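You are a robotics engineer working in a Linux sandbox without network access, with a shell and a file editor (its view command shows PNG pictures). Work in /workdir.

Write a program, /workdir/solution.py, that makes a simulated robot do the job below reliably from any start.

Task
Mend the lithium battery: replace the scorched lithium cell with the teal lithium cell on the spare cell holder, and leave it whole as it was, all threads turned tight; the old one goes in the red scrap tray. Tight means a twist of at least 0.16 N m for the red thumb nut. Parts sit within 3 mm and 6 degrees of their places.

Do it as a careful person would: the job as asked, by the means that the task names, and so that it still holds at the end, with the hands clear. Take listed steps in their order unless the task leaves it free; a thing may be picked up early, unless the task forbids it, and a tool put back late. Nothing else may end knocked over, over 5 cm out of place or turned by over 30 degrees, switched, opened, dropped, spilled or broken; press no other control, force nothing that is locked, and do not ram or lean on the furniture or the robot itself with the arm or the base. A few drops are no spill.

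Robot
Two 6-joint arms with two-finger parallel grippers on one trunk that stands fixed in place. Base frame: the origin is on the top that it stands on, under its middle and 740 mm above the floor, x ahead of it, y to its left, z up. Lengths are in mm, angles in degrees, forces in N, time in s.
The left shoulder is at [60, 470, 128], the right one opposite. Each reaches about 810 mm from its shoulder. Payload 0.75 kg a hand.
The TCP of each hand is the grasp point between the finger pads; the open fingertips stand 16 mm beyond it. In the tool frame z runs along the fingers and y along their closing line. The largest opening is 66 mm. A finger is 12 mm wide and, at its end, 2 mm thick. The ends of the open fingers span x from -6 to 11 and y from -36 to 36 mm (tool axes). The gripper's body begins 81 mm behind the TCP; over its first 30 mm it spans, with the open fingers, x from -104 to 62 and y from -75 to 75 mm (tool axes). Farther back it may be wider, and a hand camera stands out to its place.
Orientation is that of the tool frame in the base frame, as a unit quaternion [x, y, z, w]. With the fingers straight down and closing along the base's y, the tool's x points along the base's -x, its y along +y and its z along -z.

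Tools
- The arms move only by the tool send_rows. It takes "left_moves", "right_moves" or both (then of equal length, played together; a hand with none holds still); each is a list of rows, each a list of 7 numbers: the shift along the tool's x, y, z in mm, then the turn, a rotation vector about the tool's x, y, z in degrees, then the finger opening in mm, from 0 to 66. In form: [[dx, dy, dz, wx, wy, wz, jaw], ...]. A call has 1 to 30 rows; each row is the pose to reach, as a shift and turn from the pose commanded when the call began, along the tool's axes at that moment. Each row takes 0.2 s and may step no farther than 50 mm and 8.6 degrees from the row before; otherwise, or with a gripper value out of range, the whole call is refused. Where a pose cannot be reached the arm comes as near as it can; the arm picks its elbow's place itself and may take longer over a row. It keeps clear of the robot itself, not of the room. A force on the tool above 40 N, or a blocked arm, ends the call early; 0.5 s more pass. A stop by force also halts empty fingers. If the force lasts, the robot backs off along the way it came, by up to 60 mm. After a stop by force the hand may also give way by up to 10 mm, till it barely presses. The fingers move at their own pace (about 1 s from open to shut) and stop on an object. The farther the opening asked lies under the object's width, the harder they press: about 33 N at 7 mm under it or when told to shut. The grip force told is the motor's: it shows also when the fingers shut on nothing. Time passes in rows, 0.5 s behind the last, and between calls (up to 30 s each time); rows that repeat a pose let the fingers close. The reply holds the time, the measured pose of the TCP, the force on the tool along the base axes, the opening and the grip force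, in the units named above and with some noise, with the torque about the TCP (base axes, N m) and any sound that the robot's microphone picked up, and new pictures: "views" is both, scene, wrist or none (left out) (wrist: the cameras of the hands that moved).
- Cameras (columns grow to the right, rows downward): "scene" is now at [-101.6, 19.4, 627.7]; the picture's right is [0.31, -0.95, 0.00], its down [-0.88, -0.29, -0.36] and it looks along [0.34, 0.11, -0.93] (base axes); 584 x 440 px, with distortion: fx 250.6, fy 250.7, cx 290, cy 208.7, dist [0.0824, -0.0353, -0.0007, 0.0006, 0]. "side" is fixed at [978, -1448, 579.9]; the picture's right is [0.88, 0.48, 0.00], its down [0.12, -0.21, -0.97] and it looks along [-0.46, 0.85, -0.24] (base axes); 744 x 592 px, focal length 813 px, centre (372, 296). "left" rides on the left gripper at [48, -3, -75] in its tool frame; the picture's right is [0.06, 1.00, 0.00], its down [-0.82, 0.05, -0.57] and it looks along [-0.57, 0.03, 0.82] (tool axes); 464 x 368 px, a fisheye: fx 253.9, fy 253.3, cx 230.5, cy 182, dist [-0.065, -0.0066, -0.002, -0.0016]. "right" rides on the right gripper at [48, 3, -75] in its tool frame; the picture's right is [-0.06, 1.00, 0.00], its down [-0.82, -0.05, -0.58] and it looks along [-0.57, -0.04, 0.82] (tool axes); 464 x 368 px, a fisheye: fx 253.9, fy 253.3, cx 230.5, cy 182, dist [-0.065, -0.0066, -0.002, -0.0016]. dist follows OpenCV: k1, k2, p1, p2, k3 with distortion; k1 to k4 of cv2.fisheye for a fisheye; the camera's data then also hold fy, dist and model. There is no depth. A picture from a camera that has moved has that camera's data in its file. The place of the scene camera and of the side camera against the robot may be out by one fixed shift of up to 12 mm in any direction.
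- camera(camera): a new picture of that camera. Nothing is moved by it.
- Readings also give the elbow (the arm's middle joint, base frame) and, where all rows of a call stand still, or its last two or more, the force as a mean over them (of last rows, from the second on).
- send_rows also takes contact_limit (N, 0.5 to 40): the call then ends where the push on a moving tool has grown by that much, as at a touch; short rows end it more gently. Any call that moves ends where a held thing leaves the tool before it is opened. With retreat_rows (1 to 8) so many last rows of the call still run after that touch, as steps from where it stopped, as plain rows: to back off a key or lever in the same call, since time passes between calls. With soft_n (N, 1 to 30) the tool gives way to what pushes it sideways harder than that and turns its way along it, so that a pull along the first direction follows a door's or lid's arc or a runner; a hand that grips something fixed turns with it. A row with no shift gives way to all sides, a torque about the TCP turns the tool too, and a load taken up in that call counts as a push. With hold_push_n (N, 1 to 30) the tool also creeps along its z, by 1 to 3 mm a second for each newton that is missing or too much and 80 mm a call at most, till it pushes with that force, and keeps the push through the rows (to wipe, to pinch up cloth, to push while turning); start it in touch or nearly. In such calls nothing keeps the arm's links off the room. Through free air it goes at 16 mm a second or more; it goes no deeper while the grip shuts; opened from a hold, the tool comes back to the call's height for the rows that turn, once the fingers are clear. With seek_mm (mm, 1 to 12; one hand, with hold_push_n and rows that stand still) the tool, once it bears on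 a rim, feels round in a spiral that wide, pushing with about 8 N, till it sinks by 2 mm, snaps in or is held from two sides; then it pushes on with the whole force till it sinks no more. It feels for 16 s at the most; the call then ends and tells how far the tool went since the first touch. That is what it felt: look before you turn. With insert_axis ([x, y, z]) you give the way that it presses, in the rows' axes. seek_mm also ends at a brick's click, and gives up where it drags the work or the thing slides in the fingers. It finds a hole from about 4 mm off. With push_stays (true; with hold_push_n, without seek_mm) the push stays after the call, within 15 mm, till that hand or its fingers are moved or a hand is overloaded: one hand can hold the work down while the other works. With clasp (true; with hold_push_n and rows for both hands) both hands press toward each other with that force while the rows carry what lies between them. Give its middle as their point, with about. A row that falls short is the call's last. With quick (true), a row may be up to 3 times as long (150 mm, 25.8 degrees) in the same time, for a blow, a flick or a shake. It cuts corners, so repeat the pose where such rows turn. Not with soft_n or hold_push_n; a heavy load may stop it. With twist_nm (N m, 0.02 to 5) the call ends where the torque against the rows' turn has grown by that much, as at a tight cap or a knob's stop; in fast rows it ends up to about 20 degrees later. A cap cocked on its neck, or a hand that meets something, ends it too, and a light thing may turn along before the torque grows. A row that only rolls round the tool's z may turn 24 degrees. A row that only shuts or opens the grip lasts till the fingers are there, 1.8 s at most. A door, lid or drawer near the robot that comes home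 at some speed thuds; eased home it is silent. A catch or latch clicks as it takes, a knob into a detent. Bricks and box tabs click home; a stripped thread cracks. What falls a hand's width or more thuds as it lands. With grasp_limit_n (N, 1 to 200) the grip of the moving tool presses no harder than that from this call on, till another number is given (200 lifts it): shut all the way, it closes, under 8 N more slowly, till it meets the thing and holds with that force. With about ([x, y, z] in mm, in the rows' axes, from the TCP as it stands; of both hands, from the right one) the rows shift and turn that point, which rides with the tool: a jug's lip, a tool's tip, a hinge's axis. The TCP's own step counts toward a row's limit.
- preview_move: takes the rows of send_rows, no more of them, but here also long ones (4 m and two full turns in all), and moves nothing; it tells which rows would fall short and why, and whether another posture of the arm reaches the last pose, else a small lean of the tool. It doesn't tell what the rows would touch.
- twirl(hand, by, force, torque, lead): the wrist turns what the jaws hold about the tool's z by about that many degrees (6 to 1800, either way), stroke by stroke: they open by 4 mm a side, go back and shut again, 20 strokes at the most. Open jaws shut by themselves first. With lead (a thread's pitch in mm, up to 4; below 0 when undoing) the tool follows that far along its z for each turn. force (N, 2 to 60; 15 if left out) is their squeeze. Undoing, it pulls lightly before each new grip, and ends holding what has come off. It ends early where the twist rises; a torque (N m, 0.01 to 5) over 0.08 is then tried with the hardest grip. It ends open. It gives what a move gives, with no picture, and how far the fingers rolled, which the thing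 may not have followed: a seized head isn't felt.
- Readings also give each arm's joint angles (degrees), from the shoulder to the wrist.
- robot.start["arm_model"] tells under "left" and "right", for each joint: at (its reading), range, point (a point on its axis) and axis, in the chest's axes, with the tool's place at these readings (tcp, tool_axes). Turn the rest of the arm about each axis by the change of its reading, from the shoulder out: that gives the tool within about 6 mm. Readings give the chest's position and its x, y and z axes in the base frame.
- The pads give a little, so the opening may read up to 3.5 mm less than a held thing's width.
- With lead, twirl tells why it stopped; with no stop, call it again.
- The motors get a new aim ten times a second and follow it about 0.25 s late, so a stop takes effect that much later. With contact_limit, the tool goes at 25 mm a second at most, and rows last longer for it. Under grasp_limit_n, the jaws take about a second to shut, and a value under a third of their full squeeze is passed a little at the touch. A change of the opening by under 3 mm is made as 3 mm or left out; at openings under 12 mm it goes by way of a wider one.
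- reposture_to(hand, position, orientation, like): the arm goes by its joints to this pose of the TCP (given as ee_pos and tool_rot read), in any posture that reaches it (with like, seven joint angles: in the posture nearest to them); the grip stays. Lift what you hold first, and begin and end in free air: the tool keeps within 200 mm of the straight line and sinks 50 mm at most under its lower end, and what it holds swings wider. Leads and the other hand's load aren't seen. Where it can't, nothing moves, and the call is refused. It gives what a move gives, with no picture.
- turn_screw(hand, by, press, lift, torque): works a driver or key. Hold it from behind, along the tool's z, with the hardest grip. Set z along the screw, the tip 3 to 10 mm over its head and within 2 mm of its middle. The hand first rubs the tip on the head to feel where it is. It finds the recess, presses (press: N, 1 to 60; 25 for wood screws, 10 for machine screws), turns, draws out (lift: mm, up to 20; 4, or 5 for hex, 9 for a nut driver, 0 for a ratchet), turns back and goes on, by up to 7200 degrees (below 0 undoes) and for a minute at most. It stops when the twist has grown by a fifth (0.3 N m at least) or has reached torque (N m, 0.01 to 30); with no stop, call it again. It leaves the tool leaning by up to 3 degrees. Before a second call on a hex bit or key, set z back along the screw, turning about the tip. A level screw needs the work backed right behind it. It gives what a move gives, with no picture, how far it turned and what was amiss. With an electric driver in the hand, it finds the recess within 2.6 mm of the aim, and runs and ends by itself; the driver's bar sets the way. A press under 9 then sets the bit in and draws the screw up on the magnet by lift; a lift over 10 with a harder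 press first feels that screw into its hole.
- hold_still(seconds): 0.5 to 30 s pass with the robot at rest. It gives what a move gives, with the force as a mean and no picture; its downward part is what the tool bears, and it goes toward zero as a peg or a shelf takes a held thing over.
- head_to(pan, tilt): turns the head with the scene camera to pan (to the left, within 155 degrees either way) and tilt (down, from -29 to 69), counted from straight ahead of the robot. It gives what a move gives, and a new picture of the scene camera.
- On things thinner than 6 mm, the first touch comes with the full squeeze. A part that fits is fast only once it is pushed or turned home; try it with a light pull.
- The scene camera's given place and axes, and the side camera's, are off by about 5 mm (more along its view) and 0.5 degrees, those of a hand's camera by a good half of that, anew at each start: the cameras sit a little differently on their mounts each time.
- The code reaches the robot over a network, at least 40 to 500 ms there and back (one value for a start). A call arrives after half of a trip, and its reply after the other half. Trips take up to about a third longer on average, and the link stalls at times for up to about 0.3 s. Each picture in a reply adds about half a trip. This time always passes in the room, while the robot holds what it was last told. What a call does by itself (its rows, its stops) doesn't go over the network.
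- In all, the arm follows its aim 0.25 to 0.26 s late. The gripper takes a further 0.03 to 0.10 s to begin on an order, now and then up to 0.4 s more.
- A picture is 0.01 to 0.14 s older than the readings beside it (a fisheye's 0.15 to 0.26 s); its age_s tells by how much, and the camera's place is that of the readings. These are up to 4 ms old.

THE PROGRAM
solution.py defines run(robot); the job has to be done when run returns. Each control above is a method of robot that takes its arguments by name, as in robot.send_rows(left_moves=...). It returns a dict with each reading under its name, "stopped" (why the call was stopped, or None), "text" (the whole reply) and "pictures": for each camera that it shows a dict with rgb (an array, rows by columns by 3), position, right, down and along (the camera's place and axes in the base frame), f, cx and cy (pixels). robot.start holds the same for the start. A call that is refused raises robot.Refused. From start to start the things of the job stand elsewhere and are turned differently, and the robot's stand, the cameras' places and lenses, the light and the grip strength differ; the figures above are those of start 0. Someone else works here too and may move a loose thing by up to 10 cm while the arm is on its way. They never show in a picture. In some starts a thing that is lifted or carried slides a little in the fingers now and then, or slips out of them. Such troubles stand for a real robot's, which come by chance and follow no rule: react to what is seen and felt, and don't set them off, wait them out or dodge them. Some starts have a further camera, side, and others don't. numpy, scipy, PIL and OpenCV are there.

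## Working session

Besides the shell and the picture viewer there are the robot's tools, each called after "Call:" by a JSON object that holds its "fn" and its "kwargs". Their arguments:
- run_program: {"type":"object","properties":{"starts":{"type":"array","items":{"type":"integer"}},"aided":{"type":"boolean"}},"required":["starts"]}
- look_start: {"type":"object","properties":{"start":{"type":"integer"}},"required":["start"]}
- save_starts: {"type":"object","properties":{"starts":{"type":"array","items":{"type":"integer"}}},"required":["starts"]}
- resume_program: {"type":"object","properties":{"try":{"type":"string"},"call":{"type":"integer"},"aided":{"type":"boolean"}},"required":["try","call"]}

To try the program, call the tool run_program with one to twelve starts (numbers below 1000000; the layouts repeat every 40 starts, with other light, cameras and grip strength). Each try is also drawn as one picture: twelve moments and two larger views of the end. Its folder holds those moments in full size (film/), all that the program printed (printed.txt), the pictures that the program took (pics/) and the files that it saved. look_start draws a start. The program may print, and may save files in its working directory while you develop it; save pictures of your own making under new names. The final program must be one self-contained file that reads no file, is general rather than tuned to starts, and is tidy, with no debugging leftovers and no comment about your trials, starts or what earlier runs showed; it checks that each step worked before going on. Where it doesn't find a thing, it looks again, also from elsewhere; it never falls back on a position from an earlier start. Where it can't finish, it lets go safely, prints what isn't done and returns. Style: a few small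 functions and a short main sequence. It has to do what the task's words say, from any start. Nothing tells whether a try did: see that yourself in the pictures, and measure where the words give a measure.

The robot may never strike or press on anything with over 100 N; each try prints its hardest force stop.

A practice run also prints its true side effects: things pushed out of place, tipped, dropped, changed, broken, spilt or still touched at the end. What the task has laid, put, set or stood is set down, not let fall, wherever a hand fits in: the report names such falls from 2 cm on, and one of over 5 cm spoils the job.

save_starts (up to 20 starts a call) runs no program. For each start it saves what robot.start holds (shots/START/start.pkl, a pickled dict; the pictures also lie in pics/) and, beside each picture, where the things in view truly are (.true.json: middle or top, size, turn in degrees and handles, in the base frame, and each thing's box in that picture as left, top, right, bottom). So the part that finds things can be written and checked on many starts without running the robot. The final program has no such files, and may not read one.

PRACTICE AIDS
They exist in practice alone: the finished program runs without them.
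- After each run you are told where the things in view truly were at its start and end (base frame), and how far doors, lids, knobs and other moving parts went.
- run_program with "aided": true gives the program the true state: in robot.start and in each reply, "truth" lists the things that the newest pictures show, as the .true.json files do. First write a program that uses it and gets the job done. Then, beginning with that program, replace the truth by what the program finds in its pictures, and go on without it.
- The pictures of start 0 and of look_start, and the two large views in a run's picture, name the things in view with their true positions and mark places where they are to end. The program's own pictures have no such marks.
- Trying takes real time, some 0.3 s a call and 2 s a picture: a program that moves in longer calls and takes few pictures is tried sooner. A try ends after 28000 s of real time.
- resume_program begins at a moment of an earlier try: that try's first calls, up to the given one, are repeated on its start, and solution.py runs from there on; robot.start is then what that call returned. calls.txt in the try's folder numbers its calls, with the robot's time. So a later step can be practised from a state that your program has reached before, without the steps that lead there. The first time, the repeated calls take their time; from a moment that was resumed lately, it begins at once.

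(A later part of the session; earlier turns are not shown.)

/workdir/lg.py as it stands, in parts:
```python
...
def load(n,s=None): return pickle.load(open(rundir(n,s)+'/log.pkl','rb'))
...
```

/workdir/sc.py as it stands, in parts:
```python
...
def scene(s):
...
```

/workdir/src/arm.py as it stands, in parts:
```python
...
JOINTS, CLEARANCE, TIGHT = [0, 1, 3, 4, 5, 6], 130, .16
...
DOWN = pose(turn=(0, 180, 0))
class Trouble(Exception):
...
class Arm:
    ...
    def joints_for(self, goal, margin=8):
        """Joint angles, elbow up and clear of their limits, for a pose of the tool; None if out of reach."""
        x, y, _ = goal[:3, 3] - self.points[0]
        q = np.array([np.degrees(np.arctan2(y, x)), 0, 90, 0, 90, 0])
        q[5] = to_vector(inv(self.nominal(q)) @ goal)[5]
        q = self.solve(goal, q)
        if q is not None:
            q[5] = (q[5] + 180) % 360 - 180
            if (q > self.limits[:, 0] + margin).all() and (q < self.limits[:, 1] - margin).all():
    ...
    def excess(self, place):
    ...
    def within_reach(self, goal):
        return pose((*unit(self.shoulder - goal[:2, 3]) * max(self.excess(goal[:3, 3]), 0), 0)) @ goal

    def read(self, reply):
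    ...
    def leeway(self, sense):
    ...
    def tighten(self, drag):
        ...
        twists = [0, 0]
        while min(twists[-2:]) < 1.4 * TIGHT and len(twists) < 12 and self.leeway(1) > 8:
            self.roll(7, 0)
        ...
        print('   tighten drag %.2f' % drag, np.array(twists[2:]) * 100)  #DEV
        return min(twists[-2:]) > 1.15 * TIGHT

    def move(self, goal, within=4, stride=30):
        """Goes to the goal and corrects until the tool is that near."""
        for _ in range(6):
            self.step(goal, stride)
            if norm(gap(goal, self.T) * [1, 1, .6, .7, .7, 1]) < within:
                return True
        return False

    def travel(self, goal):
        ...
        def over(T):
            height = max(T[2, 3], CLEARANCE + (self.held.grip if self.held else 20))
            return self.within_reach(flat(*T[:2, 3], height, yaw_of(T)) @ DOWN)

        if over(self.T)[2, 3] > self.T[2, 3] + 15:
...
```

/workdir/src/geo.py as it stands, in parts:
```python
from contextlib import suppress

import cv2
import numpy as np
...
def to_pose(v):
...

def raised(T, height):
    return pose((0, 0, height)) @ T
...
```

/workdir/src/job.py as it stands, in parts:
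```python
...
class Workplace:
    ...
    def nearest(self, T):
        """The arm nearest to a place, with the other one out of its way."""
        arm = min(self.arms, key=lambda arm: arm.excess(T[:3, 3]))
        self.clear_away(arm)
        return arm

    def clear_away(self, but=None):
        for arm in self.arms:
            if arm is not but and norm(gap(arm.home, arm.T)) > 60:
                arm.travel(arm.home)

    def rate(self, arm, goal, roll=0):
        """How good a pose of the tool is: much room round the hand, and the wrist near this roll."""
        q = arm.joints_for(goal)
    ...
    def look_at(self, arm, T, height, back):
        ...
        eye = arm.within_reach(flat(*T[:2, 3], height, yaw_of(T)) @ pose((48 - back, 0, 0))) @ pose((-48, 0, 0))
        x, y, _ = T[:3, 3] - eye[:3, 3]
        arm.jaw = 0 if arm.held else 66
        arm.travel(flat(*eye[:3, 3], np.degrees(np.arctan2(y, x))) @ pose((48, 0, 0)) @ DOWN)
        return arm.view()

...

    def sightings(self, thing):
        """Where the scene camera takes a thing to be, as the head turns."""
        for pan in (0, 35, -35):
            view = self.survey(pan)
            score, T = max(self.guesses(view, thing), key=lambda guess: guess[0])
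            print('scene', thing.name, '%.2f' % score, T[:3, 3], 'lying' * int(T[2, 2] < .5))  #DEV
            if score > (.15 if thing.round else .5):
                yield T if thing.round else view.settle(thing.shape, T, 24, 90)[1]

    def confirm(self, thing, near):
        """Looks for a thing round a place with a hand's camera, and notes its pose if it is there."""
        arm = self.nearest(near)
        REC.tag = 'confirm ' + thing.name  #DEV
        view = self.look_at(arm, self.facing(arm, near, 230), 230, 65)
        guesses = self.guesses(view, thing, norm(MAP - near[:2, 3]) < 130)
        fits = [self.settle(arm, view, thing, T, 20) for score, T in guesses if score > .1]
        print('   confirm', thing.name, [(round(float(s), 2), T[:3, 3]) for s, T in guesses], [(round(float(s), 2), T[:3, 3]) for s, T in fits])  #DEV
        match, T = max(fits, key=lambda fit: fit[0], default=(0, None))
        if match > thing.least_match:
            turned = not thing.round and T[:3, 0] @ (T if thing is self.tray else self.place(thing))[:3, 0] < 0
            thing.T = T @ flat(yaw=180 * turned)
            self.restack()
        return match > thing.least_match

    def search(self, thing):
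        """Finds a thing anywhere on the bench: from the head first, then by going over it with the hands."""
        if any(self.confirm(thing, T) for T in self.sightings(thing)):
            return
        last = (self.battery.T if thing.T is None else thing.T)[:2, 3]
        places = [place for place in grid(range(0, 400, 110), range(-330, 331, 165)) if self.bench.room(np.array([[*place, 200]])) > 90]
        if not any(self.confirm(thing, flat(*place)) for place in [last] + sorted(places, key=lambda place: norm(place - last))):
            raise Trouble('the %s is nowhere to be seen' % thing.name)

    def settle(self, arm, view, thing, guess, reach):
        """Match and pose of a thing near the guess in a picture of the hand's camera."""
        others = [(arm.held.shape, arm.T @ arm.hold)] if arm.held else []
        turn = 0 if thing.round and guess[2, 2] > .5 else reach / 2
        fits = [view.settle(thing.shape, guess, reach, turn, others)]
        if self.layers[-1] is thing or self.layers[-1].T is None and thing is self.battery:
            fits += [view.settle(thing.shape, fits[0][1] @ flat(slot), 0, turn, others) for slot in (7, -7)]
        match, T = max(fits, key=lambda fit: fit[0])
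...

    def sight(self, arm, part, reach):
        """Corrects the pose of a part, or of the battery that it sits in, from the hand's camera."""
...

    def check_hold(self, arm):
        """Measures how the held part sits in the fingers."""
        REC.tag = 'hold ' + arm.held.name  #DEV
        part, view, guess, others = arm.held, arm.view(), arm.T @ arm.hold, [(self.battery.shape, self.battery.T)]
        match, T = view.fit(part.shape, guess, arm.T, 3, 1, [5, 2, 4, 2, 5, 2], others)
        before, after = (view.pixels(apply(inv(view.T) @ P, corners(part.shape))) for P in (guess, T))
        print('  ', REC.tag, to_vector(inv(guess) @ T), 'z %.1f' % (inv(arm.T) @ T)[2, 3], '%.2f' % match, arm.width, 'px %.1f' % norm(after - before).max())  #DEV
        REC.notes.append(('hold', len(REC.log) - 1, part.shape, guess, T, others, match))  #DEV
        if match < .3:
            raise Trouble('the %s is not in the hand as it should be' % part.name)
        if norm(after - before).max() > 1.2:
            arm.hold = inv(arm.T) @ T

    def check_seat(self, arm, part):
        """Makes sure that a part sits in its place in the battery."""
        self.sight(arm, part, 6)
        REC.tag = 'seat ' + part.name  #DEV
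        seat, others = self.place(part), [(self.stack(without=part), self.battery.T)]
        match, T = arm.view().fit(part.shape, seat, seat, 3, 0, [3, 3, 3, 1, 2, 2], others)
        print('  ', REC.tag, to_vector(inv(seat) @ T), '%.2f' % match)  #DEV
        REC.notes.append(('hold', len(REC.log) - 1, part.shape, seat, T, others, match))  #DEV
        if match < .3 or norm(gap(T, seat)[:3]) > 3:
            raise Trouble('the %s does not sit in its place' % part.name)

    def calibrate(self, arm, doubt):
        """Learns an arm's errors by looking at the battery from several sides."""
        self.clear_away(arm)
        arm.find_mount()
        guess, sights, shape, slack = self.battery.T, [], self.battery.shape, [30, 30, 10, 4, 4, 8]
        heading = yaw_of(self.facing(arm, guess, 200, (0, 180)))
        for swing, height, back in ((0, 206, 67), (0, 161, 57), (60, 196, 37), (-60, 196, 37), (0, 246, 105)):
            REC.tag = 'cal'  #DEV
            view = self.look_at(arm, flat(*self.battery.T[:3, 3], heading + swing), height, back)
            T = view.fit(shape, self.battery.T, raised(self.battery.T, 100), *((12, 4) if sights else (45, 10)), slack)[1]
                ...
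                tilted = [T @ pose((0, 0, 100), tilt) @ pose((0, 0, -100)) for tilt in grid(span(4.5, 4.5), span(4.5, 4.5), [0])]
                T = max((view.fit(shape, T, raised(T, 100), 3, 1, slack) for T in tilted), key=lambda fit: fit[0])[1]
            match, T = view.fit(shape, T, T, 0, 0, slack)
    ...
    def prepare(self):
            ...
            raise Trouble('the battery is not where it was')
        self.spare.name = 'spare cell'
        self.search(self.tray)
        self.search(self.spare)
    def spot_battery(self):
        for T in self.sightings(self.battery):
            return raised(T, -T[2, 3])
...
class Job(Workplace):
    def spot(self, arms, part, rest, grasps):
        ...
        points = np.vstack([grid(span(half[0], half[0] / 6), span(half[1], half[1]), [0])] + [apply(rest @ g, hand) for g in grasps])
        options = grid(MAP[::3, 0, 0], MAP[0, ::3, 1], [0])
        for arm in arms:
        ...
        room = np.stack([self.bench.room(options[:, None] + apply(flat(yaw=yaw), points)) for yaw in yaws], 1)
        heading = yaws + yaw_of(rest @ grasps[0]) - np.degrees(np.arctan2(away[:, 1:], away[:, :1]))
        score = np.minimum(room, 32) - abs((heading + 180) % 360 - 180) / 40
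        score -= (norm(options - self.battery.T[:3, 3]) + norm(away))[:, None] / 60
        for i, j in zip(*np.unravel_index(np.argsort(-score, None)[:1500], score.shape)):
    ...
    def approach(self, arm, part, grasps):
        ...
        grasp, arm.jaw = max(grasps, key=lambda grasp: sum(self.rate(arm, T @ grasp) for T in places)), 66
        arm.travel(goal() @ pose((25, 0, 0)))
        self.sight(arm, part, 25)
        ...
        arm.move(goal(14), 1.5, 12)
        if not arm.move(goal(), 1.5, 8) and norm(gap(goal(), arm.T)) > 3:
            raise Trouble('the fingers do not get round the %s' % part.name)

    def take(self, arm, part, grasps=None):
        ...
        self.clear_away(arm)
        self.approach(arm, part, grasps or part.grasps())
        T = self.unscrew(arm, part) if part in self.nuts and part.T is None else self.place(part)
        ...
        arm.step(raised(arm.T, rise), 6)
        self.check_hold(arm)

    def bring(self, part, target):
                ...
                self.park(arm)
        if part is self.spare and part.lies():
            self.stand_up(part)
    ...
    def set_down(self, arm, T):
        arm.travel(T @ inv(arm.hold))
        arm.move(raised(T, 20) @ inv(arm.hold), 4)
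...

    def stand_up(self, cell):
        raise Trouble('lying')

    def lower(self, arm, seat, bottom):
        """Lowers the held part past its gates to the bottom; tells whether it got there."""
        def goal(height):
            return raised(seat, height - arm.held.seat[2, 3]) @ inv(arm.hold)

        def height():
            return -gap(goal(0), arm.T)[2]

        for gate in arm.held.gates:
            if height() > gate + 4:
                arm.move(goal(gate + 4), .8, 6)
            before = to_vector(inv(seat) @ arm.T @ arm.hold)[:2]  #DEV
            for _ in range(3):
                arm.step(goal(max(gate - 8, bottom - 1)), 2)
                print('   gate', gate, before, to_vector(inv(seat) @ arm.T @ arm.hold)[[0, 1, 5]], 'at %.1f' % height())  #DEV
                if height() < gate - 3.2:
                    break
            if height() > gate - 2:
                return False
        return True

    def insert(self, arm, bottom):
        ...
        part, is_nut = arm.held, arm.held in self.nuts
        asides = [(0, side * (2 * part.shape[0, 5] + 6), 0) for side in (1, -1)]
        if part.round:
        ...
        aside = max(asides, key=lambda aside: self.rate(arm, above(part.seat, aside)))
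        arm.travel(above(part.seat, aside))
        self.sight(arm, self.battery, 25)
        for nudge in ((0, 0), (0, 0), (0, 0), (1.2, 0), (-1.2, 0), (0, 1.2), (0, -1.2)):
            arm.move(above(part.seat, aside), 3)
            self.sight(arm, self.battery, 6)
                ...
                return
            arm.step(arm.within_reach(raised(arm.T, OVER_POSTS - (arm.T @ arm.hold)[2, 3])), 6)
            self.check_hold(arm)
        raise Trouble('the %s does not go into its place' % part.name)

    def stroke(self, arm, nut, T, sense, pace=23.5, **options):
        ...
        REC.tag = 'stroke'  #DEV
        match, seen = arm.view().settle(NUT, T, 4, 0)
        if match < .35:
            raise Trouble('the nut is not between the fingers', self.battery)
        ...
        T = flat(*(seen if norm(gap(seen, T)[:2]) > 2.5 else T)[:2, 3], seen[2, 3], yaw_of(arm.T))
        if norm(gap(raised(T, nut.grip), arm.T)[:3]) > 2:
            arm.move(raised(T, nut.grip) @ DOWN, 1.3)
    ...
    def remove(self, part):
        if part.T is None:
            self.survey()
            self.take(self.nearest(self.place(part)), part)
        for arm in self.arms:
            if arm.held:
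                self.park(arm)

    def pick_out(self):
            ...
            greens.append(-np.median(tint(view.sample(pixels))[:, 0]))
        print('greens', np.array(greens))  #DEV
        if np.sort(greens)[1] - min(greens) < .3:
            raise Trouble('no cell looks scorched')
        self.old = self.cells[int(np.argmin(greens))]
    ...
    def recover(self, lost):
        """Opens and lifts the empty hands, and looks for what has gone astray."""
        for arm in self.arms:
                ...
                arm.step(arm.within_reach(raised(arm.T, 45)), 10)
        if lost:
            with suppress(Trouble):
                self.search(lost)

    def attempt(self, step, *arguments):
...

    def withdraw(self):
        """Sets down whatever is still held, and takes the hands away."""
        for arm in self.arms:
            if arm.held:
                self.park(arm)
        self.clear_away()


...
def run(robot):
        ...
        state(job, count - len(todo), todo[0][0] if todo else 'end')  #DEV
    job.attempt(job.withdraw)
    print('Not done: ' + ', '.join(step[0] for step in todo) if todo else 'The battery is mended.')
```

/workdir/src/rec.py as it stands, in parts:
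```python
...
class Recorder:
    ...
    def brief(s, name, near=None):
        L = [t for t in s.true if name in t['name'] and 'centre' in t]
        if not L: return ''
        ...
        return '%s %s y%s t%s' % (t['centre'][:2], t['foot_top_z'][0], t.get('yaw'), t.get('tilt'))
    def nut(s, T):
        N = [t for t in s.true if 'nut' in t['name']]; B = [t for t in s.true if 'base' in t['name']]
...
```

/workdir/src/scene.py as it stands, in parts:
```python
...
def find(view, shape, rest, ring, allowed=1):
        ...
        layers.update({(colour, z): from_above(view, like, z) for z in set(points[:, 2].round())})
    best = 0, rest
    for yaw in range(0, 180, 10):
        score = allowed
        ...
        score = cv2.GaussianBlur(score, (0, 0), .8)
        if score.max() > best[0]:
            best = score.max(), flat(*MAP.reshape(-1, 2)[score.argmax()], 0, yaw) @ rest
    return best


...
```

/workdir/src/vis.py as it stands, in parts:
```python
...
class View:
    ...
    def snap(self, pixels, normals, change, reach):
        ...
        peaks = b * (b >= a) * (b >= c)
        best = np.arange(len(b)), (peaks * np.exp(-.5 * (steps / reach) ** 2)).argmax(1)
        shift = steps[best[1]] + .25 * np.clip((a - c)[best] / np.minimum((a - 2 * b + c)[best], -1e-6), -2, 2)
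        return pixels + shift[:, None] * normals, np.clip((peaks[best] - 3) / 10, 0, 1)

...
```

View /workdir/v/m.png

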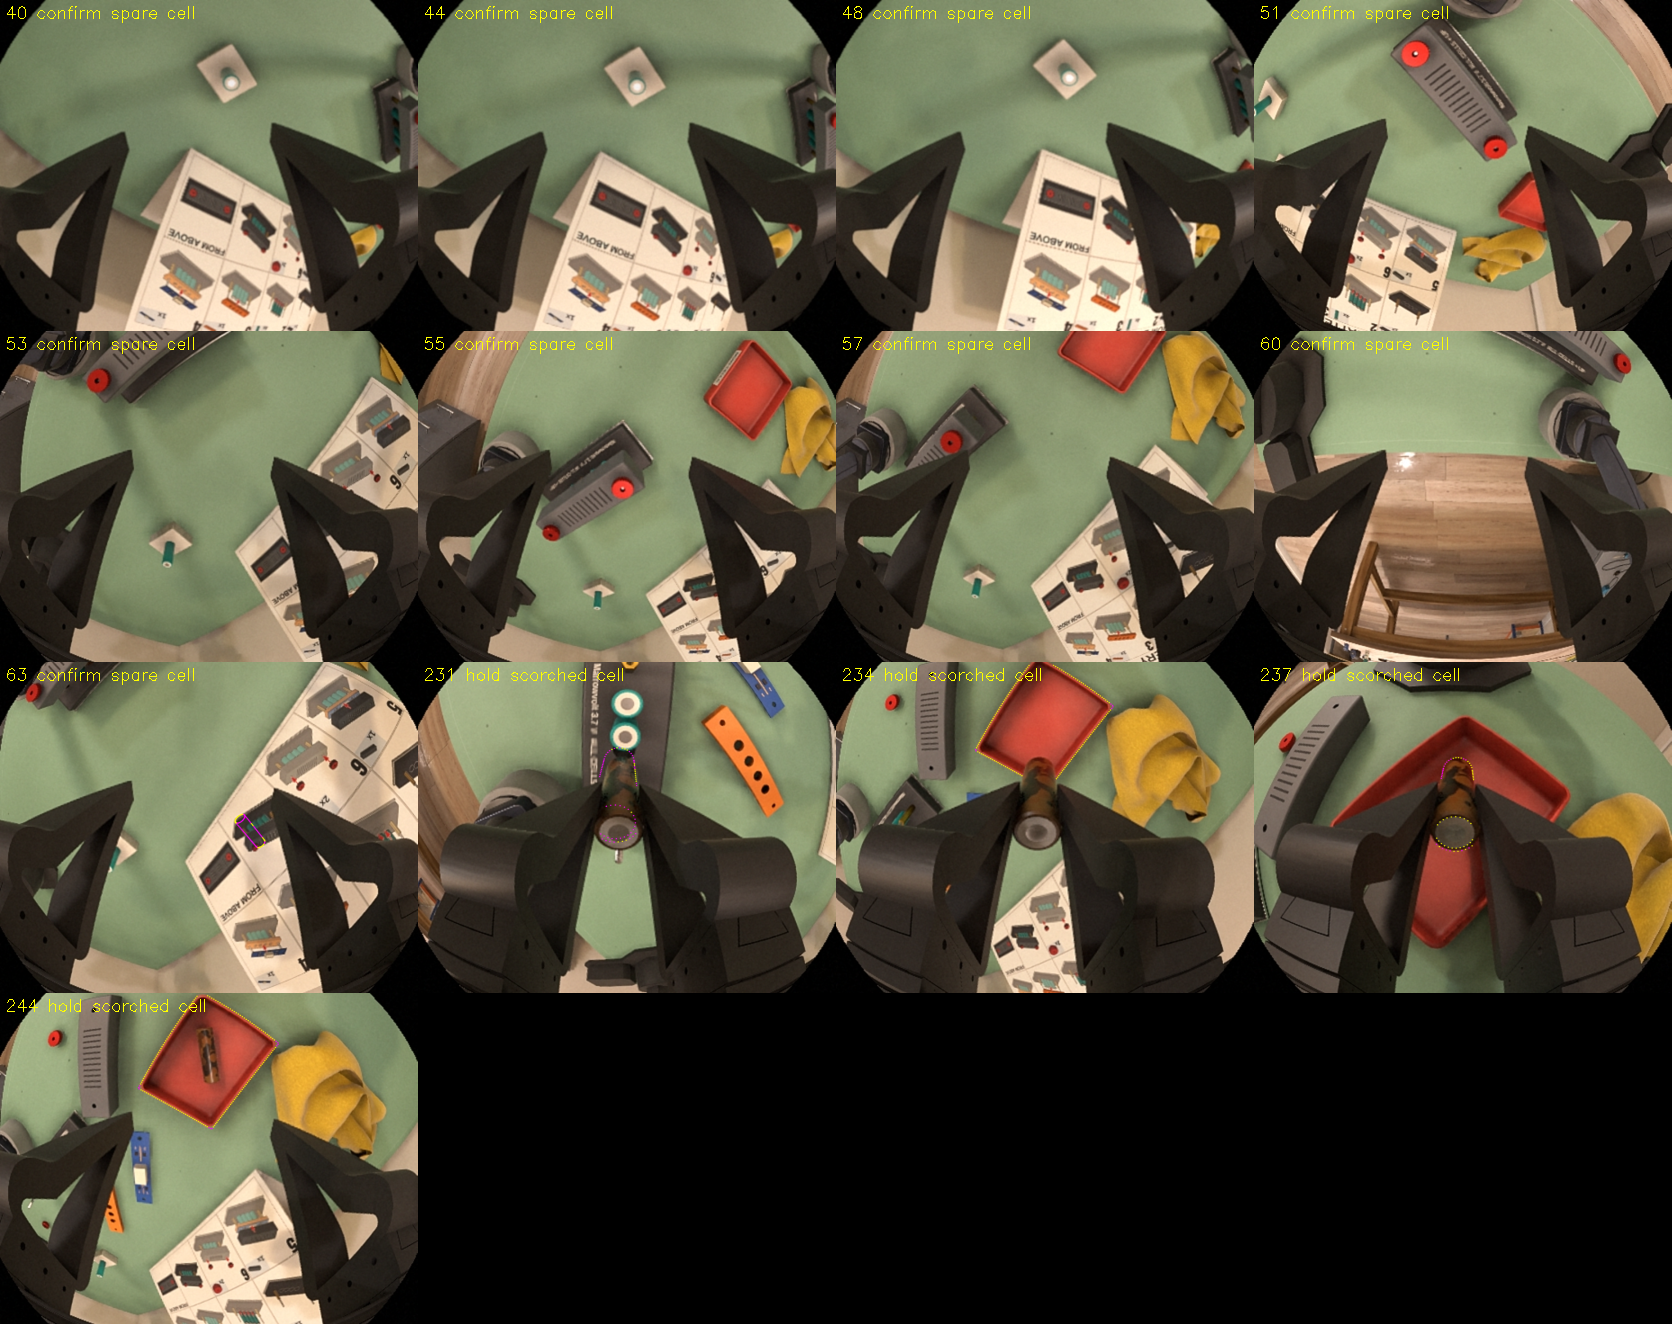

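```bash
cd /workdir && cat > stats.py <<'E'
import sys,glob,re,collections,numpy as np
D=collections.defaultdict(list)
for n in sys.argv[1:]:
    for f in sorted(glob.glob('runs/%03d_start*/debug.txt'%int(n))):
        for l in open(f):
            m=re.match(r'\s+(sight .*?|seat .*?|hold .*?) \[.*?\] (?:z \S+ )?([\d.]+)',l)
            if m: D[m[1]].append(float(m[2]))
            m=re.search(r'stroke .* m ([\d.]+) w',l)
            if m: D['stroke'].append(float(m[1]))
for k in sorted(D): v=np.sort(D[k]); print('%-42s n%3d'%(k,len(v)),' '.join('%.2f'%x for x in v[:5]),'med %.2f'%np.median(v))
E
python3 stats.py 23; grep -h gate runs/023_start4[0246]/debug.txt runs/023_start52/debug.txt | sed 's/\[[^]]*\]//g' | awk '{a[$2]=a[$2]" "$4} END{for(k in a) print k":"a[k]}'; grep -n -A14 "== 8" runs/023_start40/debug.txt | cut -c1-150
```

```text
hold board                                 n 20 0.71 0.74 0.75 0.76 0.76 med 0.80
hold hood                                  n 62 0.88 0.89 0.89 0.91 0.94 med 0.96
hold nut                                   n 46 0.61 0.61 0.63 0.64 0.65 med 0.73
hold scorched cell                         n 19 0.21 0.26 0.30 0.58 0.63 med 0.73
hold spacer                                n 20 0.86 0.89 0.90 0.90 0.91 med 0.92
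hold spare cell                            n 10 0.63 0.70 0.71 0.74 0.78 med 0.79
seat board                                 n  4 0.91 0.93 0.97 0.98 med 0.95
seat hood                                  n  3 0.94 0.95 1.00 med 0.95
seat nut                                   n  7 0.78 0.80 0.83 0.86 0.88 med 0.86
seat spacer                                n  4 0.95 0.98 0.98 0.99 med 0.98
seat spare cell                            n  5 0.44 0.69 0.78 0.80 0.90 med 0.78
sight battery 25 battery                   n 33 0.14 0.51 0.51 0.53 0.55 med 0.87
sight battery 6 battery                    n 48 0.76 0.78 0.78 0.83 0.84 med 0.99
sight board 25 battery                     n  6 0.70 0.72 0.87 0.87 0.88 med 0.87
sight board 25 board                       n  4 0.81 0.85 0.88 0.96 med 0.86
sight board 5 battery                      n  6 0.69 0.71 0.84 0.85 0.86 med 0.84
sight board 5 board                        n  4 0.83 0.89 0.90 0.90 med 0.90
sight board 6 battery                      n  4 0.77 0.85 0.87 0.92 med 0.86
sight board 8 board                        n  6 0.82 0.82 0.83 0.93 0.94 med 0.88
sight hood 25 battery                      n  6 0.86 0.89 0.91 0.91 0.92 med 0.91
sight hood 25 hood                         n  5 0.70 0.71 0.74 0.81 0.81 med 0.74
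sight hood 5 battery                       n  6 0.86 0.87 0.92 0.94 0.97 med 0.93
sight hood 5 hood                          n  5 0.03 0.84 0.86 0.92 0.95 med 0.86
sight hood 6 battery                       n  3 0.95 0.96 0.99 med 0.96
sight hood 8 hood                          n  7 0.83 0.85 0.88 0.89 0.90 med 0.89
sight nut 25 battery                       n 14 0.81 0.84 0.87 0.87 0.87 med 0.88
sight nut 25 nut                           n  6 0.99 1.00 1.00 1.00 1.00 med 1.00
sight nut 5 battery                        n 14 0.81 0.81 0.82 0.83 0.84 med 0.88
sight nut 5 nut                            n  6 0.90 0.93 0.93 0.95 0.96 med 0.94
sight nut 6 battery                        n  7 0.56 0.82 0.82 0.83 0.88 med 0.83
sight nut 8 nut                            n 12 0.87 0.87 0.88 0.89 0.90 med 0.91
sight scorched cell 25 battery             n  6 0.79 0.81 0.81 0.82 0.85 med 0.81
sight scorched cell 25 scorched cell       n  3 0.84 0.93 0.98 med 0.93
sight scorched cell 5 battery              n  6 0.80 0.81 0.82 0.85 0.87 med 0.83
sight scorched cell 5 scorched cell        n  3 0.76 0.85 0.95 med 0.85
sight scorched cell 8 scorched cell        n  3 0.80 0.84 0.84 med 0.84
sight spacer 25 battery                    n  6 0.96 0.98 0.99 0.99 0.99 med 0.99
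sight spacer 25 spacer                     n  5 0.00 1.00 1.00 1.00 1.00 med 1.00
sight spacer 5 battery                     n  6 0.95 0.98 0.99 0.99 0.99 med 0.99
sight spacer 5 spacer                      n  4 0.93 0.98 0.99 0.99 med 0.98
sight spacer 6 battery                     n  4 0.96 0.96 0.98 0.99 med 0.97
sight spacer 8 spacer                      n  5 0.93 0.97 0.99 0.99 1.00 med 0.99
sight spare cell 25 spare cell             n  5 0.54 0.65 0.65 0.70 0.74 med 0.65
sight spare cell 5 spare cell              n  5 0.48 0.58 0.58 0.58 0.58 med 0.58
sight spare cell 6 battery                 n  5 0.59 0.81 0.81 0.86 0.89 med 0.81
sight tray 30 tray                         n 13 0.91 0.92 0.93 0.93 0.94 med 0.94
stroke                                     n152 0.57 0.59 0.60 0.60 0.60 med 0.77
14: 9.6 9.2 9.3 8.6
24: 21.0 21.0 20.9 15.9 16.0 17.7
66: 60.0 60.2 60.0
70: 63.9 63.3 64.1
71: 62.8 61.5 63.5
73: 65.4 65.5 66.8 62.3 64.1 68.1 65.5
79: 73.9 74.8 74.6
104: 95.9 95.1 94.9 100.1 100.4 100.5 95.7 95.1 95.2 104.4 104.4 104.4 104.5 104.4 104.4 103.0 100.9 100.9 104.6 104.5 104.4 102.7 102.6 102.6 99.4 95.0 95.2 95.4 100.7 100.3
110:== 8 fit the cell call 244 t=554
111-   sight spare cell 25 spare cell [ -7.6 -13.   -0.4   0. ] 0.65
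112-   sight spare cell 5 spare cell [ 0.3 -0.8 -1.9 -0. ] 0.58
113-   hold spare cell [-0.4  0.  -1.3 -0.5 -0.8  0. ] z 55.4 0.71 16.8 px 4.0
114-   sight battery 25 battery [-1.7 -0.2  1.2 -0.2] 0.89
115-   sight battery 6 battery [ 0.3  0.2 -0.1  0. ] 0.85
116-   hold spare cell [ 1.7  0.2  0.3  0.2 -1.3 -0. ] z 55.1 0.79 16.8 px 2.8
117-   gate 73 [ 0.2 -0.2] [-0.4 -0.2  0.1] at 65.4
118-   gate 24 [-0.2  0.5] [-2.  -0.6  0.1] at 21.0
119-   gate 24 [-0.2  0.5] [-2.2 -0.9 -0.3] at 21.0
120-   gate 24 [-0.2  0.5] [-2.4 -1.3  0. ] at 20.9
121-   gate 14 [-0.8 -1.2] [ 1.2 -1.9  0.3] at 9.6
122-   sight spare cell 6 battery [ 1.6 -0.  -1.1  0.1] 0.59
123-   seat spare cell [ 0.3 -1.8  1.9  0.2  0.3 -0. ] 0.44
124-== 9 fit the spacer call 280 t=619
```

```bash
cd /workdir && cp -r src old/src_ctx3 && python3 - <<'E'
import re
def sub(path, old, new, count=1):
    s=open(path).read()
    assert s.count(old)>=1, (path, old)
    if count==1: assert s.count(old)==1, (path, old, s.count(old))
    open(path,'w').write(s.replace(old,new))
G,A,J='src/geo.py','src/arm.py','src/job.py'
sub(G,'''def raised(T, height):''','''def bearing(v):
    return np.degrees(np.arctan2(v[..., 1], v[..., 0]))


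def wrap(angle):
    return (angle + 180) % 360 - 180


def best(fits):
    """The pair of score and pose with the highest score."""
    return max(fits, key=lambda fit: fit[0])


def raised(T, height):''')
sub('src/scene.py','''    best = 0, rest
''','''    found = []
''')
sub('src/scene.py','''        if score.max() > best[0]:
            best = score.max(), flat(*MAP.reshape(-1, 2)[score.argmax()], 0, yaw) @ rest
    return best
''','''        found.append((score.max(), flat(*MAP.reshape(-1, 2)[score.argmax()], 0, yaw) @ rest))
    return best(found)
''')
sub('src/vis.py','''        best = np.arange(len(b)), (peaks * np.exp(-.5 * (steps / reach) ** 2)).argmax(1)
        shift = steps[best[1]] + .25 * np.clip((a - c)[best] / np.minimum((a - 2 * b + c)[best], -1e-6), -2, 2)
        return pixels + shift[:, None] * normals, np.clip((peaks[best] - 3) / 10, 0, 1)''','''        peak = np.arange(len(b)), (peaks * np.exp(-.5 * (steps / reach) ** 2)).argmax(1)
        shift = steps[peak[1]] + .25 * np.clip((a - c)[peak] / np.minimum((a - 2 * b + c)[peak], -1e-6), -2, 2)
        return pixels + shift[:, None] * normals, np.clip((peaks[peak] - 3) / 10, 0, 1)''')
sub(A,'''        x, y, _ = goal[:3, 3] - self.points[0]
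        q = np.array([np.degrees(np.arctan2(y, x)), 0, 90, 0, 90, 0])
''','''        q = np.array([bearing(goal[:2, 3] - self.shoulder), 0, 90, 0, 90, 0])
''')
sub(A,"q[5] = (q[5] + 180) % 360 - 180","q[5] = wrap(q[5])")
sub(A,'''        return pose((*unit(self.shoulder - goal[:2, 3]) * max(self.excess(goal[:3, 3]), 0), 0)) @ goal
''','''        away = goal[:2, 3] - self.shoulder
        return pose((*unit(away) * (max(200 - norm(away), 0) - max(self.excess(goal[:3, 3]), 0)), 0)) @ goal
''')
sub(A,'''        while min(twists[-2:]) < 1.4 * TIGHT and len(twists) < 12 and self.leeway(1) > 8:''','''        while sorted(twists)[-2] < 1.5 * TIGHT and len(twists) < 12 and self.leeway(1) > 8:''')
sub(A,'''        return min(twists[-2:]) > 1.15 * TIGHT''','''        return sorted(twists)[-2] > 1.25 * TIGHT''')
sub(A,'''        """Goes to the goal and corrects until the tool is that near."""
        for _ in range(6):
            self.step(goal, stride)
            if norm(gap(goal, self.T) * [1, 1, .6, .7, .7, 1]) < within:
                return True
        return False
''','''        """Goes to the goal and corrects until the tool is that near."""
        for allowance in (0, 0, 0, 0, 0, 2.5):
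            self.step(goal, stride)
            if norm(gap(goal, self.T) * [1, 1, .6, .7, .7, 1]) < within + allowance:
                return
        raise Trouble('the %s hand does not get to %s' % (self.side, goal[:3, 3].round()))
''')
sub(A,'''            height = max(T[2, 3], CLEARANCE + (self.held.grip if self.held else 20))
            return self.within_reach(flat(*T[:2, 3], height, yaw_of(T)) @ DOWN)
''','''            height, outward = max(T[2, 3], CLEARANCE + (self.held.grip if self.held else 20)), bearing(T[:2, 3] - self.shoulder)
            return self.within_reach(flat(*T[:2, 3], height, outward + np.clip(wrap(yaw_of(T) - outward), -163, 163)) @ DOWN)
''')

sub(J,'''        """The arm nearest to a place, with the other one out of its way."""
        arm = min(self.arms, key=lambda arm: arm.excess(T[:3, 3]))
        self.clear_away(arm)
        return arm
''','''        return min(self.arms, key=lambda arm: arm.excess(T[:3, 3]))

    def travel(self, arm, goal):
        self.clear_away(arm)
        arm.travel(goal)
''')
sub(J,'''        x, y, _ = T[:3, 3] - eye[:3, 3]
        arm.jaw = 0 if arm.held else 66
        arm.travel(flat(*eye[:3, 3], np.degrees(np.arctan2(y, x))) @ pose((48, 0, 0)) @ DOWN)
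''','''        arm.jaw = 0 if arm.held else 66
        self.travel(arm, flat(*eye[:3, 3], bearing(T[:3, 3] - eye[:3, 3])) @ pose((48, 0, 0)) @ DOWN)
''')
s=open(J).read()
a=s.index('    def sightings(self, thing):'); b=s.index('    def sight(self, arm, part, reach):')
s=s[:a]+'''    def sightings(self, thing):
        """Where the scene camera takes a thing to be, likeliest pose first, for each turn of the head."""
        for pan in (0, 35, -35):
            view = self.survey(pan)
            guesses = sorted(self.guesses(view, thing), key=lambda guess: -guess[0])
            print('scene', thing.name, [(round(float(s), 2), T[:3, 3]) for s, T in guesses])  #DEV
            if guesses[0][0] > (.15 if thing.round else .5):
                yield [T if thing.round else view.settle(thing.shape, T, 24, 90)[1] for _, T in guesses]

    def confirm(self, thing, near, hints=()):
        """Looks for a thing round a place with a hand's camera, and notes its pose if it is there."""
        arm = self.nearest(near)
        REC.tag = 'confirm ' + thing.name  #DEV
        view = self.look_at(arm, self.facing(arm, near, 230), 230, 65)
        guesses = [(score, T) for score, T in self.guesses(view, thing, norm(MAP - near[:2, 3]) < 130) if score > .35]
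        guesses += [(.3, T) for T in hints if T[2, 2] > .5]
        fits = [(score, *self.settle(arm, view, thing, T, 25)) for score, T in guesses]
        print('   confirm', thing.name, [(round(float(s), 2), round(float(m), 2), T[:3, 3]) for s, m, T in fits], REC.brief(thing.name, near))  #DEV
        fits = [(score + match, T) for score, match, T in fits if match > thing.least_match]
        if fits:
            T = best(fits)[1]
            turned = not thing.round and T[:3, 0] @ (T if thing is self.tray else self.place(thing))[:3, 0] < 0
            thing.T = T @ flat(yaw=180 * turned)
            self.restack()
        return bool(fits)

    def search(self, thing):
        """Finds a thing anywhere on the bench: from the head first, then by going over it with the hands."""
        if any(self.confirm(thing, hints[0], hints) for hints in self.sightings(thing)):
            return
        last = (self.battery.T if thing.T is None else thing.T)[:2, 3]
        places = [place for place in grid(range(0, 400, 110), range(-330, 331, 165)) if self.bench.room(np.array([[*place, 200]])) > 90]
        if not any(self.confirm(thing, flat(*place)) for place in [last] + sorted(places, key=lambda place: norm(place - last))):
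            raise Trouble('the %s is nowhere to be seen' % thing.name, thing)

    def settle(self, arm, view, thing, guess, reach):
        """Match and pose of a thing near the guess in a picture of the hand's camera."""
        others = [(arm.held.shape, arm.T @ arm.hold)] if arm.held else []
        turn = 0 if thing.round and guess[2, 2] > .5 else reach / 2
        fits = [view.settle(thing.shape, guess, reach * share, turn * share, others) for share in (.25, 1)]
        if self.layers[-1] is thing or self.layers[-1].T is None and thing is self.battery:
            fits += [view.settle(thing.shape, best(fits)[1] @ flat(slot), 0, turn, others) for slot in (7, -7)]
        REC.notes.append(('fit', len(REC.log) - 1, thing.shape, guess, best(fits)[1], reach, turn, others, best(fits)[0]))  #DEV
        return best(fits)

'''+s[b:]
a=s.index('    def check_hold(self, arm):'); b=s.index('    def calibrate(self, arm, doubt):')
s=s[:a]+'''    def check_hold(self, arm):
        """Measures how the held part sits in the fingers; tells whether that could be seen."""
        def fit(slide):
            tool = arm.T @ to_pose(slide)
            return view.fit(part.shape, tool @ arm.hold, tool, 3, 1, [5, 2, 4, 2, 5, 2], [(self.battery.shape, self.battery.T)])

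        REC.tag = 'hold ' + arm.held.name  #DEV
        part, view, guess = arm.held, arm.view(), arm.T @ arm.hold
        match, T = fit(np.zeros(6))
        if match < .55:
            slid = best(map(fit, grid([-6, 0, 6], [0], span(12, 6), [0], span(15, 15), [0])))
            print('   slid %.2f %.2f' % (match, slid[0]), to_vector(inv(guess) @ slid[1]))  #DEV
            match, T = best([(match, T), (slid[0] - .1, slid[1])])
        before, after = (view.pixels(apply(inv(view.T) @ P, corners(part.shape))) for P in (guess, T))
        print('  ', REC.tag, to_vector(inv(guess) @ T), 'z %.1f' % (inv(arm.T) @ T)[2, 3], '%.2f' % match, arm.width, 'px %.1f' % norm(after - before).max(), REC.off(part, T))  #DEV
        REC.notes.append(('hold', len(REC.log) - 1, part.shape, guess, T, [(self.battery.shape, self.battery.T)], match))  #DEV
        if match > .45 and norm(after - before).max() > 1.2:
            arm.hold = inv(arm.T) @ T
        return match > .45

    def check_seat(self, arm, part):
        """Makes sure that a part sits in its place in the battery."""
        self.sight(arm, part, 6)
        REC.tag = 'seat ' + part.name  #DEV
        view, seat, others = arm.view(), self.place(part), [(self.stack(without=part), self.battery.T)]
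        starts = [raised(seat, height) for height in (0, 7, 14)]
        match, T = best(view.fit(part.shape, start, start, 3, 0, [3, 3, 3, 1, 2, 2], others) for start in starts)
        print('  ', REC.tag, to_vector(inv(seat) @ T), '%.2f' % match, REC.off(part, T))  #DEV
        REC.notes.append(('hold', len(REC.log) - 1, part.shape, seat, T, others, match))  #DEV
        if match < .5 or norm(gap(T, seat)[:3]) > 3:
            raise Trouble('the %s does not sit in its place' % part.name)

'''+s[b:]
open(J,'w').write(s)
sub(J,'''        self.clear_away(arm)
        arm.find_mount()''','''        arm.find_mount()''')
sub(J,"T = max((view.fit(shape, T, raised(T, 100), 3, 1, slack) for T in tilted), key=lambda fit: fit[0])[1]","T = best(view.fit(shape, T, raised(T, 100), 3, 1, slack) for T in tilted)[1]")
sub(J,'''        for T in self.sightings(self.battery):''','''        for T, in self.sightings(self.battery):''')
sub(J,'''        self.spare.name = 'spare cell'
''','')
sub(J,'''        self.layers = [Part('spacer\'''','''        self.spare.name = 'spare cell'
        self.layers = [Part('spacer\'''')
sub(J,'''        options = grid(MAP[::3, 0, 0], MAP[0, ::3, 1], [0])''','''        options = grid(MAP[::3, 0, 0], span(400, 12), [0])''')
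sub(J,'''        heading = yaws + yaw_of(rest @ grasps[0]) - np.degrees(np.arctan2(away[:, 1:], away[:, :1]))
        score = np.minimum(room, 32) - abs((heading + 180) % 360 - 180) / 40
''','''        score = np.minimum(room, 26) - abs(wrap(yaws + yaw_of(rest @ grasps[0]) - bearing(away)[:, None])) / 40
''')
sub(J,"        arm.travel(goal() @ pose((25, 0, 0)))","        self.travel(arm, goal() @ pose((25, 0, 0)))")
sub(J,'''        if not arm.move(goal(), 1.5, 8) and norm(gap(goal(), arm.T)) > 3:
            raise Trouble('the fingers do not get round the %s' % part.name)
''','''        arm.move(goal(), 1.5, 8)
''')
sub(J,'''        self.clear_away(arm)
        self.approach(''','''        self.approach(''')
sub(J,"        arm.travel(T @ inv(arm.hold))","        self.travel(arm, T @ inv(arm.hold))")
sub(J,'''                if height() < gate - 3.2:
                    break
            if height() > gate - 2:
                return False
        return True
''','''                if height() < (gate + aim) / 2 - .5:
                    break
            if height() > (gate + aim) / 2:
                return False
        self.check_hold(arm)
        return height() < bottom + 4
''')
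sub(J,'''            for _ in range(3):
                arm.step(goal(max(gate - 8, bottom - 1)), 2)''','''            aim = max(gate - 8, bottom - 1)
            for _ in range(3):
                arm.step(goal(aim), 2)''')
sub(J,"asides = [(0, side * (2 * part.shape[0, 5] + 6), 0) for side in (1, -1)]","asides = [(0, side * 3.5 * part.shape[0, 5], 0) for side in (1, -1)]")
sub(J,"        arm.travel(above(part.seat, aside))","        self.travel(arm, above(part.seat, aside))")
sub(J,'''            self.check_hold(arm)
            arm.move(above(part.seat), 2)''','''            if not self.check_hold(arm) or abs(gap(arm.T, self.battery.T @ part.seat @ inv(arm.hold))[3:5]).max() > 25:
                raise Trouble('the %s has shifted in the fingers' % part.name)
            arm.move(above(part.seat), 2)''')
sub(J,'''(arm.T @ arm.hold)[2, 3])), 6)
            self.check_hold(arm)
''','''(arm.T @ arm.hold)[2, 3])), 6)
''')
sub(J,'''        match, seen = arm.view().settle(NUT, T, 4, 0)
        if match < .35:''','''        match, seen = best(arm.view().settle(NUT, T, reach, 0) for reach in (3, 8))
        if match < .45:''')
sub(J,'''        if norm(gap(raised(T, nut.grip), arm.T)[:3]) > 2:''','''        self.battery.T = flat(*gap(T, self.place(nut))[:2]) @ self.battery.T
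        if norm(gap(raised(T, nut.grip), arm.T)[:3]) > 2:''')
sub(J,'''        self.sight(arm, self.battery, 25)
        for cell in self.cells:
            pixels = view.pixels(apply(inv(view.T) @ self.place(cell), grid([-3, 0, 3], [0], [25, 35, 45])))''','''        match, T = self.settle(arm, view, self.battery, self.battery.T, 25)
        for cell in self.cells:
            pixels = view.pixels(apply(inv(view.T) @ T @ cell.seat, grid([-3, 0, 3], [0], [25, 35, 45])))''')
sub(J,'''        print('greens', np.array(greens))  #DEV
        if np.sort(greens)[1] - min(greens) < .3:
            raise Trouble('no cell looks scorched')''','''        print('greens', np.array(greens), '%.2f' % match)  #DEV
        if match < .33 or np.sort(greens)[1] - min(greens) < .3:
            raise Trouble('no cell looks scorched', self.battery)''')
sub(J,'''        if lost:
            with suppress(Trouble):
                self.search(lost)
''','''        self.free_hands()
        if lost:
            self.search(lost)
''')
sub(J,'''        """Opens and lifts the empty hands, and looks for what has gone astray."""''','''        """Frees and lifts the hands, and looks for what has gone astray."""''')
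sub(J,'''    def withdraw(self):
        """Sets down whatever is still held, and takes the hands away."""
        for arm in self.arms:
            if arm.held:
                self.park(arm)
        self.clear_away()
''','''    def free_hands(self):
        """Sets down whatever is held, and takes the hands away."""
        for arm in self.arms:
            if arm.held:
                self.survey()
                self.park(arm)
        self.clear_away()
''')
sub(J,"job.attempt(job.withdraw)","job.attempt(job.free_hands)")
sub(J,'''        if part.T is None:
            self.survey()
            self.take(self.nearest(self.place(part)), part)
        for arm in self.arms:
            if arm.held:
                self.park(arm)
''','''        if part.T is None:
            arm = self.nearest(self.place(part))
            self.survey()
            self.take(arm, part)
            self.park(arm)
''')
sub(J,'''        for arm in self.arms:
            if arm.held is part and arm.excess(target) <= 0:
                return arm
            if arm.held:
                self.park(arm)
        if part is self.spare''','''        if part is self.spare''')
sub(J,'''    def stand_up(self, cell):
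        raise Trouble('lying')
''','''    def stand_up(self, cell):
        """Lays a lying cell where the slanted hand gets at its plus end, and stands it on the other."""
        for turn in range(2):
            arm = self.nearest(cell.T)
            self.survey()
            self.take(arm, cell)
            self.set_down(arm, self.spot([arm], cell, LYING, [ASLANT, inv(arm.hold)]))
            self.sight(arm, cell, 12)
            if turn == 0:  #DEV
                for yaw in (0, 180):  #DEV
                    for height, back in ((150, 150), (150, 220)):  #DEV
                        REC.tag = 'ends'  #DEV
                        v = self.look_at(arm, flat(*(cell.T @ pose((0, 0, 32.5)))[:3, 3], yaw_of(cell.T) + yaw), height, back)  #DEV
                        self.settle(arm, v, cell, cell.T, 5)  #DEV
            self.approach(arm, cell, [ASLANT])
            REC.tag = 'ends aslant'  #DEV
            self.settle(arm, arm.view(), cell, cell.T, 2)  #DEV
            if turn == 0:
                arm.step(raised(arm.T, 40))
                cell.T = cell.T @ pose((0, 0, 65), (180, 0, 0))
        self.take(arm, cell, [ASLANT])
        self.park(arm)
''')
sub('src/geo.py','from contextlib import suppress\n\n','')
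sub('src/rec.py','''    def nut(s, T):''','''    def off(s, part, T):
        key = {'spare cell': 'teal', 'scorched cell': 'scorched', 'board': 'board', 'spacer': 'spacer', 'hood': 'hood', 'nut': 'nut', 'cell': 'teal'}[part.name]
        L = [t for t in s.true if key in t['name'] and 'centre' in t]
        if not L: return ''
        c = apply(T, corners(part.shape)).mean(0)
        t = min(L, key=lambda t: norm(np.array(t['centre'][:3]) - c))
        return 'true %s t%s/%.0f' % ((np.array(t['centre'][:3]) - c).round().astype(int), t.get('tilt'), np.degrees(np.arccos(min(1, T[2, 2]))))
    def nut(s, T):''')
sub('src/rec.py',"        L = [t for t in s.true if name in t['name'] and 'centre' in t]","        L = [t for t in s.true if name.replace('spare cell', 'teal').replace('scorched cell', 'scorched') in t['name'] and 'centre' in t]")
E
python3 - <<'E'
from lg import *
log,notes=load(23,44)
for i in (300,330):
    while 'truth' not in log[i][2] or not log[i][2]['pictures']: i+=1
    for t in log[i][2]['truth']: print({k:v for k,v in t.items() if k!='box'})
    break
E
python3 mkres.py
```

```text
{'name': 'battery base', 'centre': [236.0, -119.0, 52.0], 'size': [174.0, 74.0, 104.0], 'yaw': -123.0, 'tilt': 0, 'foot_top_z': [0.0, 104.0]}
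{'name': 'teal lithium cell', 'centre': [253.0, -93.0, 41.0], 'size': [18.0, 18.0, 65.0], 'yaw': -123.0, 'tilt': 0, 'foot_top_z': [8.0, 73.0]}
{'name': 'teal lithium cell', 'centre': [241.0, -111.0, 41.0], 'size': [18.0, 18.0, 65.0], 'yaw': -123.0, 'tilt': 0, 'foot_top_z': [8.0, 73.0]}
{'name': 'teal lithium cell', 'centre': [230.0, -128.0, 41.0], 'size': [18.0, 18.0, 65.0], 'yaw': -176.0, 'tilt': 0, 'foot_top_z': [8.0, 73.0]}
{'name': 'teal lithium cell', 'centre': [218.0, -146.0, 41.0], 'size': [18.0, 18.0, 65.0], 'yaw': -123.0, 'tilt': 0, 'foot_top_z': [8.0, 73.0]}
{'name': 'orange cell spacer', 'centre': [236.0, -120.0, 71.0], 'size': [140.0, 30.0, 13.0], 'yaw': -123.0, 'tilt': 0, 'foot_top_z': [64.0, 77.0]}
{'name': 'blue contact board', 'centre': [262.0, -135.0, 141.0], 'size': [140.0, 28.0, 18.0], 'yaw': -123.0, 'tilt': 1, 'foot_top_z': [132.0, 151.0]}
{'name': 'grey battery hood', 'centre': [0.0, -240.0, 18.0], 'size': [154.0, 42.0, 36.0], 'yaw': -81.0, 'tilt': 0, 'foot_top_z': [0.0, 36.0]}
{'name': 'red thumb nut', 'centre': [82.0, -242.0, 7.0], 'size': [24.0, 24.0, 13.0], 'yaw': 102.0, 'tilt': 0, 'foot_top_z': [0.0, 13.0]}
{'name': 'red thumb nut', 'centre': [72.0, -182.0, 7.0], 'size': [24.0, 24.0, 13.0], 'yaw': 178.0, 'tilt': 0, 'foot_top_z': [0.0, 13.0]}
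{'name': 'scorched lithium cell', 'centre': [233.0, 192.0, 13.0], 'size': [18.0, 18.0, 65.0], 'yaw': 4.0, 'tilt': 90, 'foot_top_z': [4.0, 23.0]}
{'name': 'red scrap tray', 'top': [195.0, 198.0, 4.0], 'size': [124.0, 94.0], 'yaw': -86.0}
{'name': 'battery leaflet', 'centre': [463.0, -55.0, 133.0], 'size': [420.0, 193.0, 265.0], 'yaw': -89.0, 'tilt': 0, 'foot_top_z': [0.0, 265.0]}
{'name': 'spare cell holder', 'centre': [229.0, -309.0, 11.0], 'size': [64.0, 52.0, 22.0], 'yaw': -97.0, 'tilt': 0, 'foot_top_z': [0.0, 22.0]}
{'name': 'yellow polishing cloth', 'centre': [373.0, 310.0, 18.0], 'corners': [[254.0, 307.0, 16.0], [364.0, 185.0, 1.0], [474.0, 334.0, 3.0], [436.0, 382.0, 14.0]], 'top_z': 63.0, 'own_corners': [[447.0, 290.0, 1.0], [462.0, 374.0, 7.0], [289.0, 288.0, 1.0], [364.0, 185.0, 1.0]], 'lies_open': 0.29}
{'name': 'red scrap tray', 'centre': [195.0, 198.0, 14.0], 'size': [130.0, 100.0, 28.0], 'yaw': -86.0, 'tilt': 0, 'foot_top_z': [0.0, 28.0]}
65188 solution.py
```

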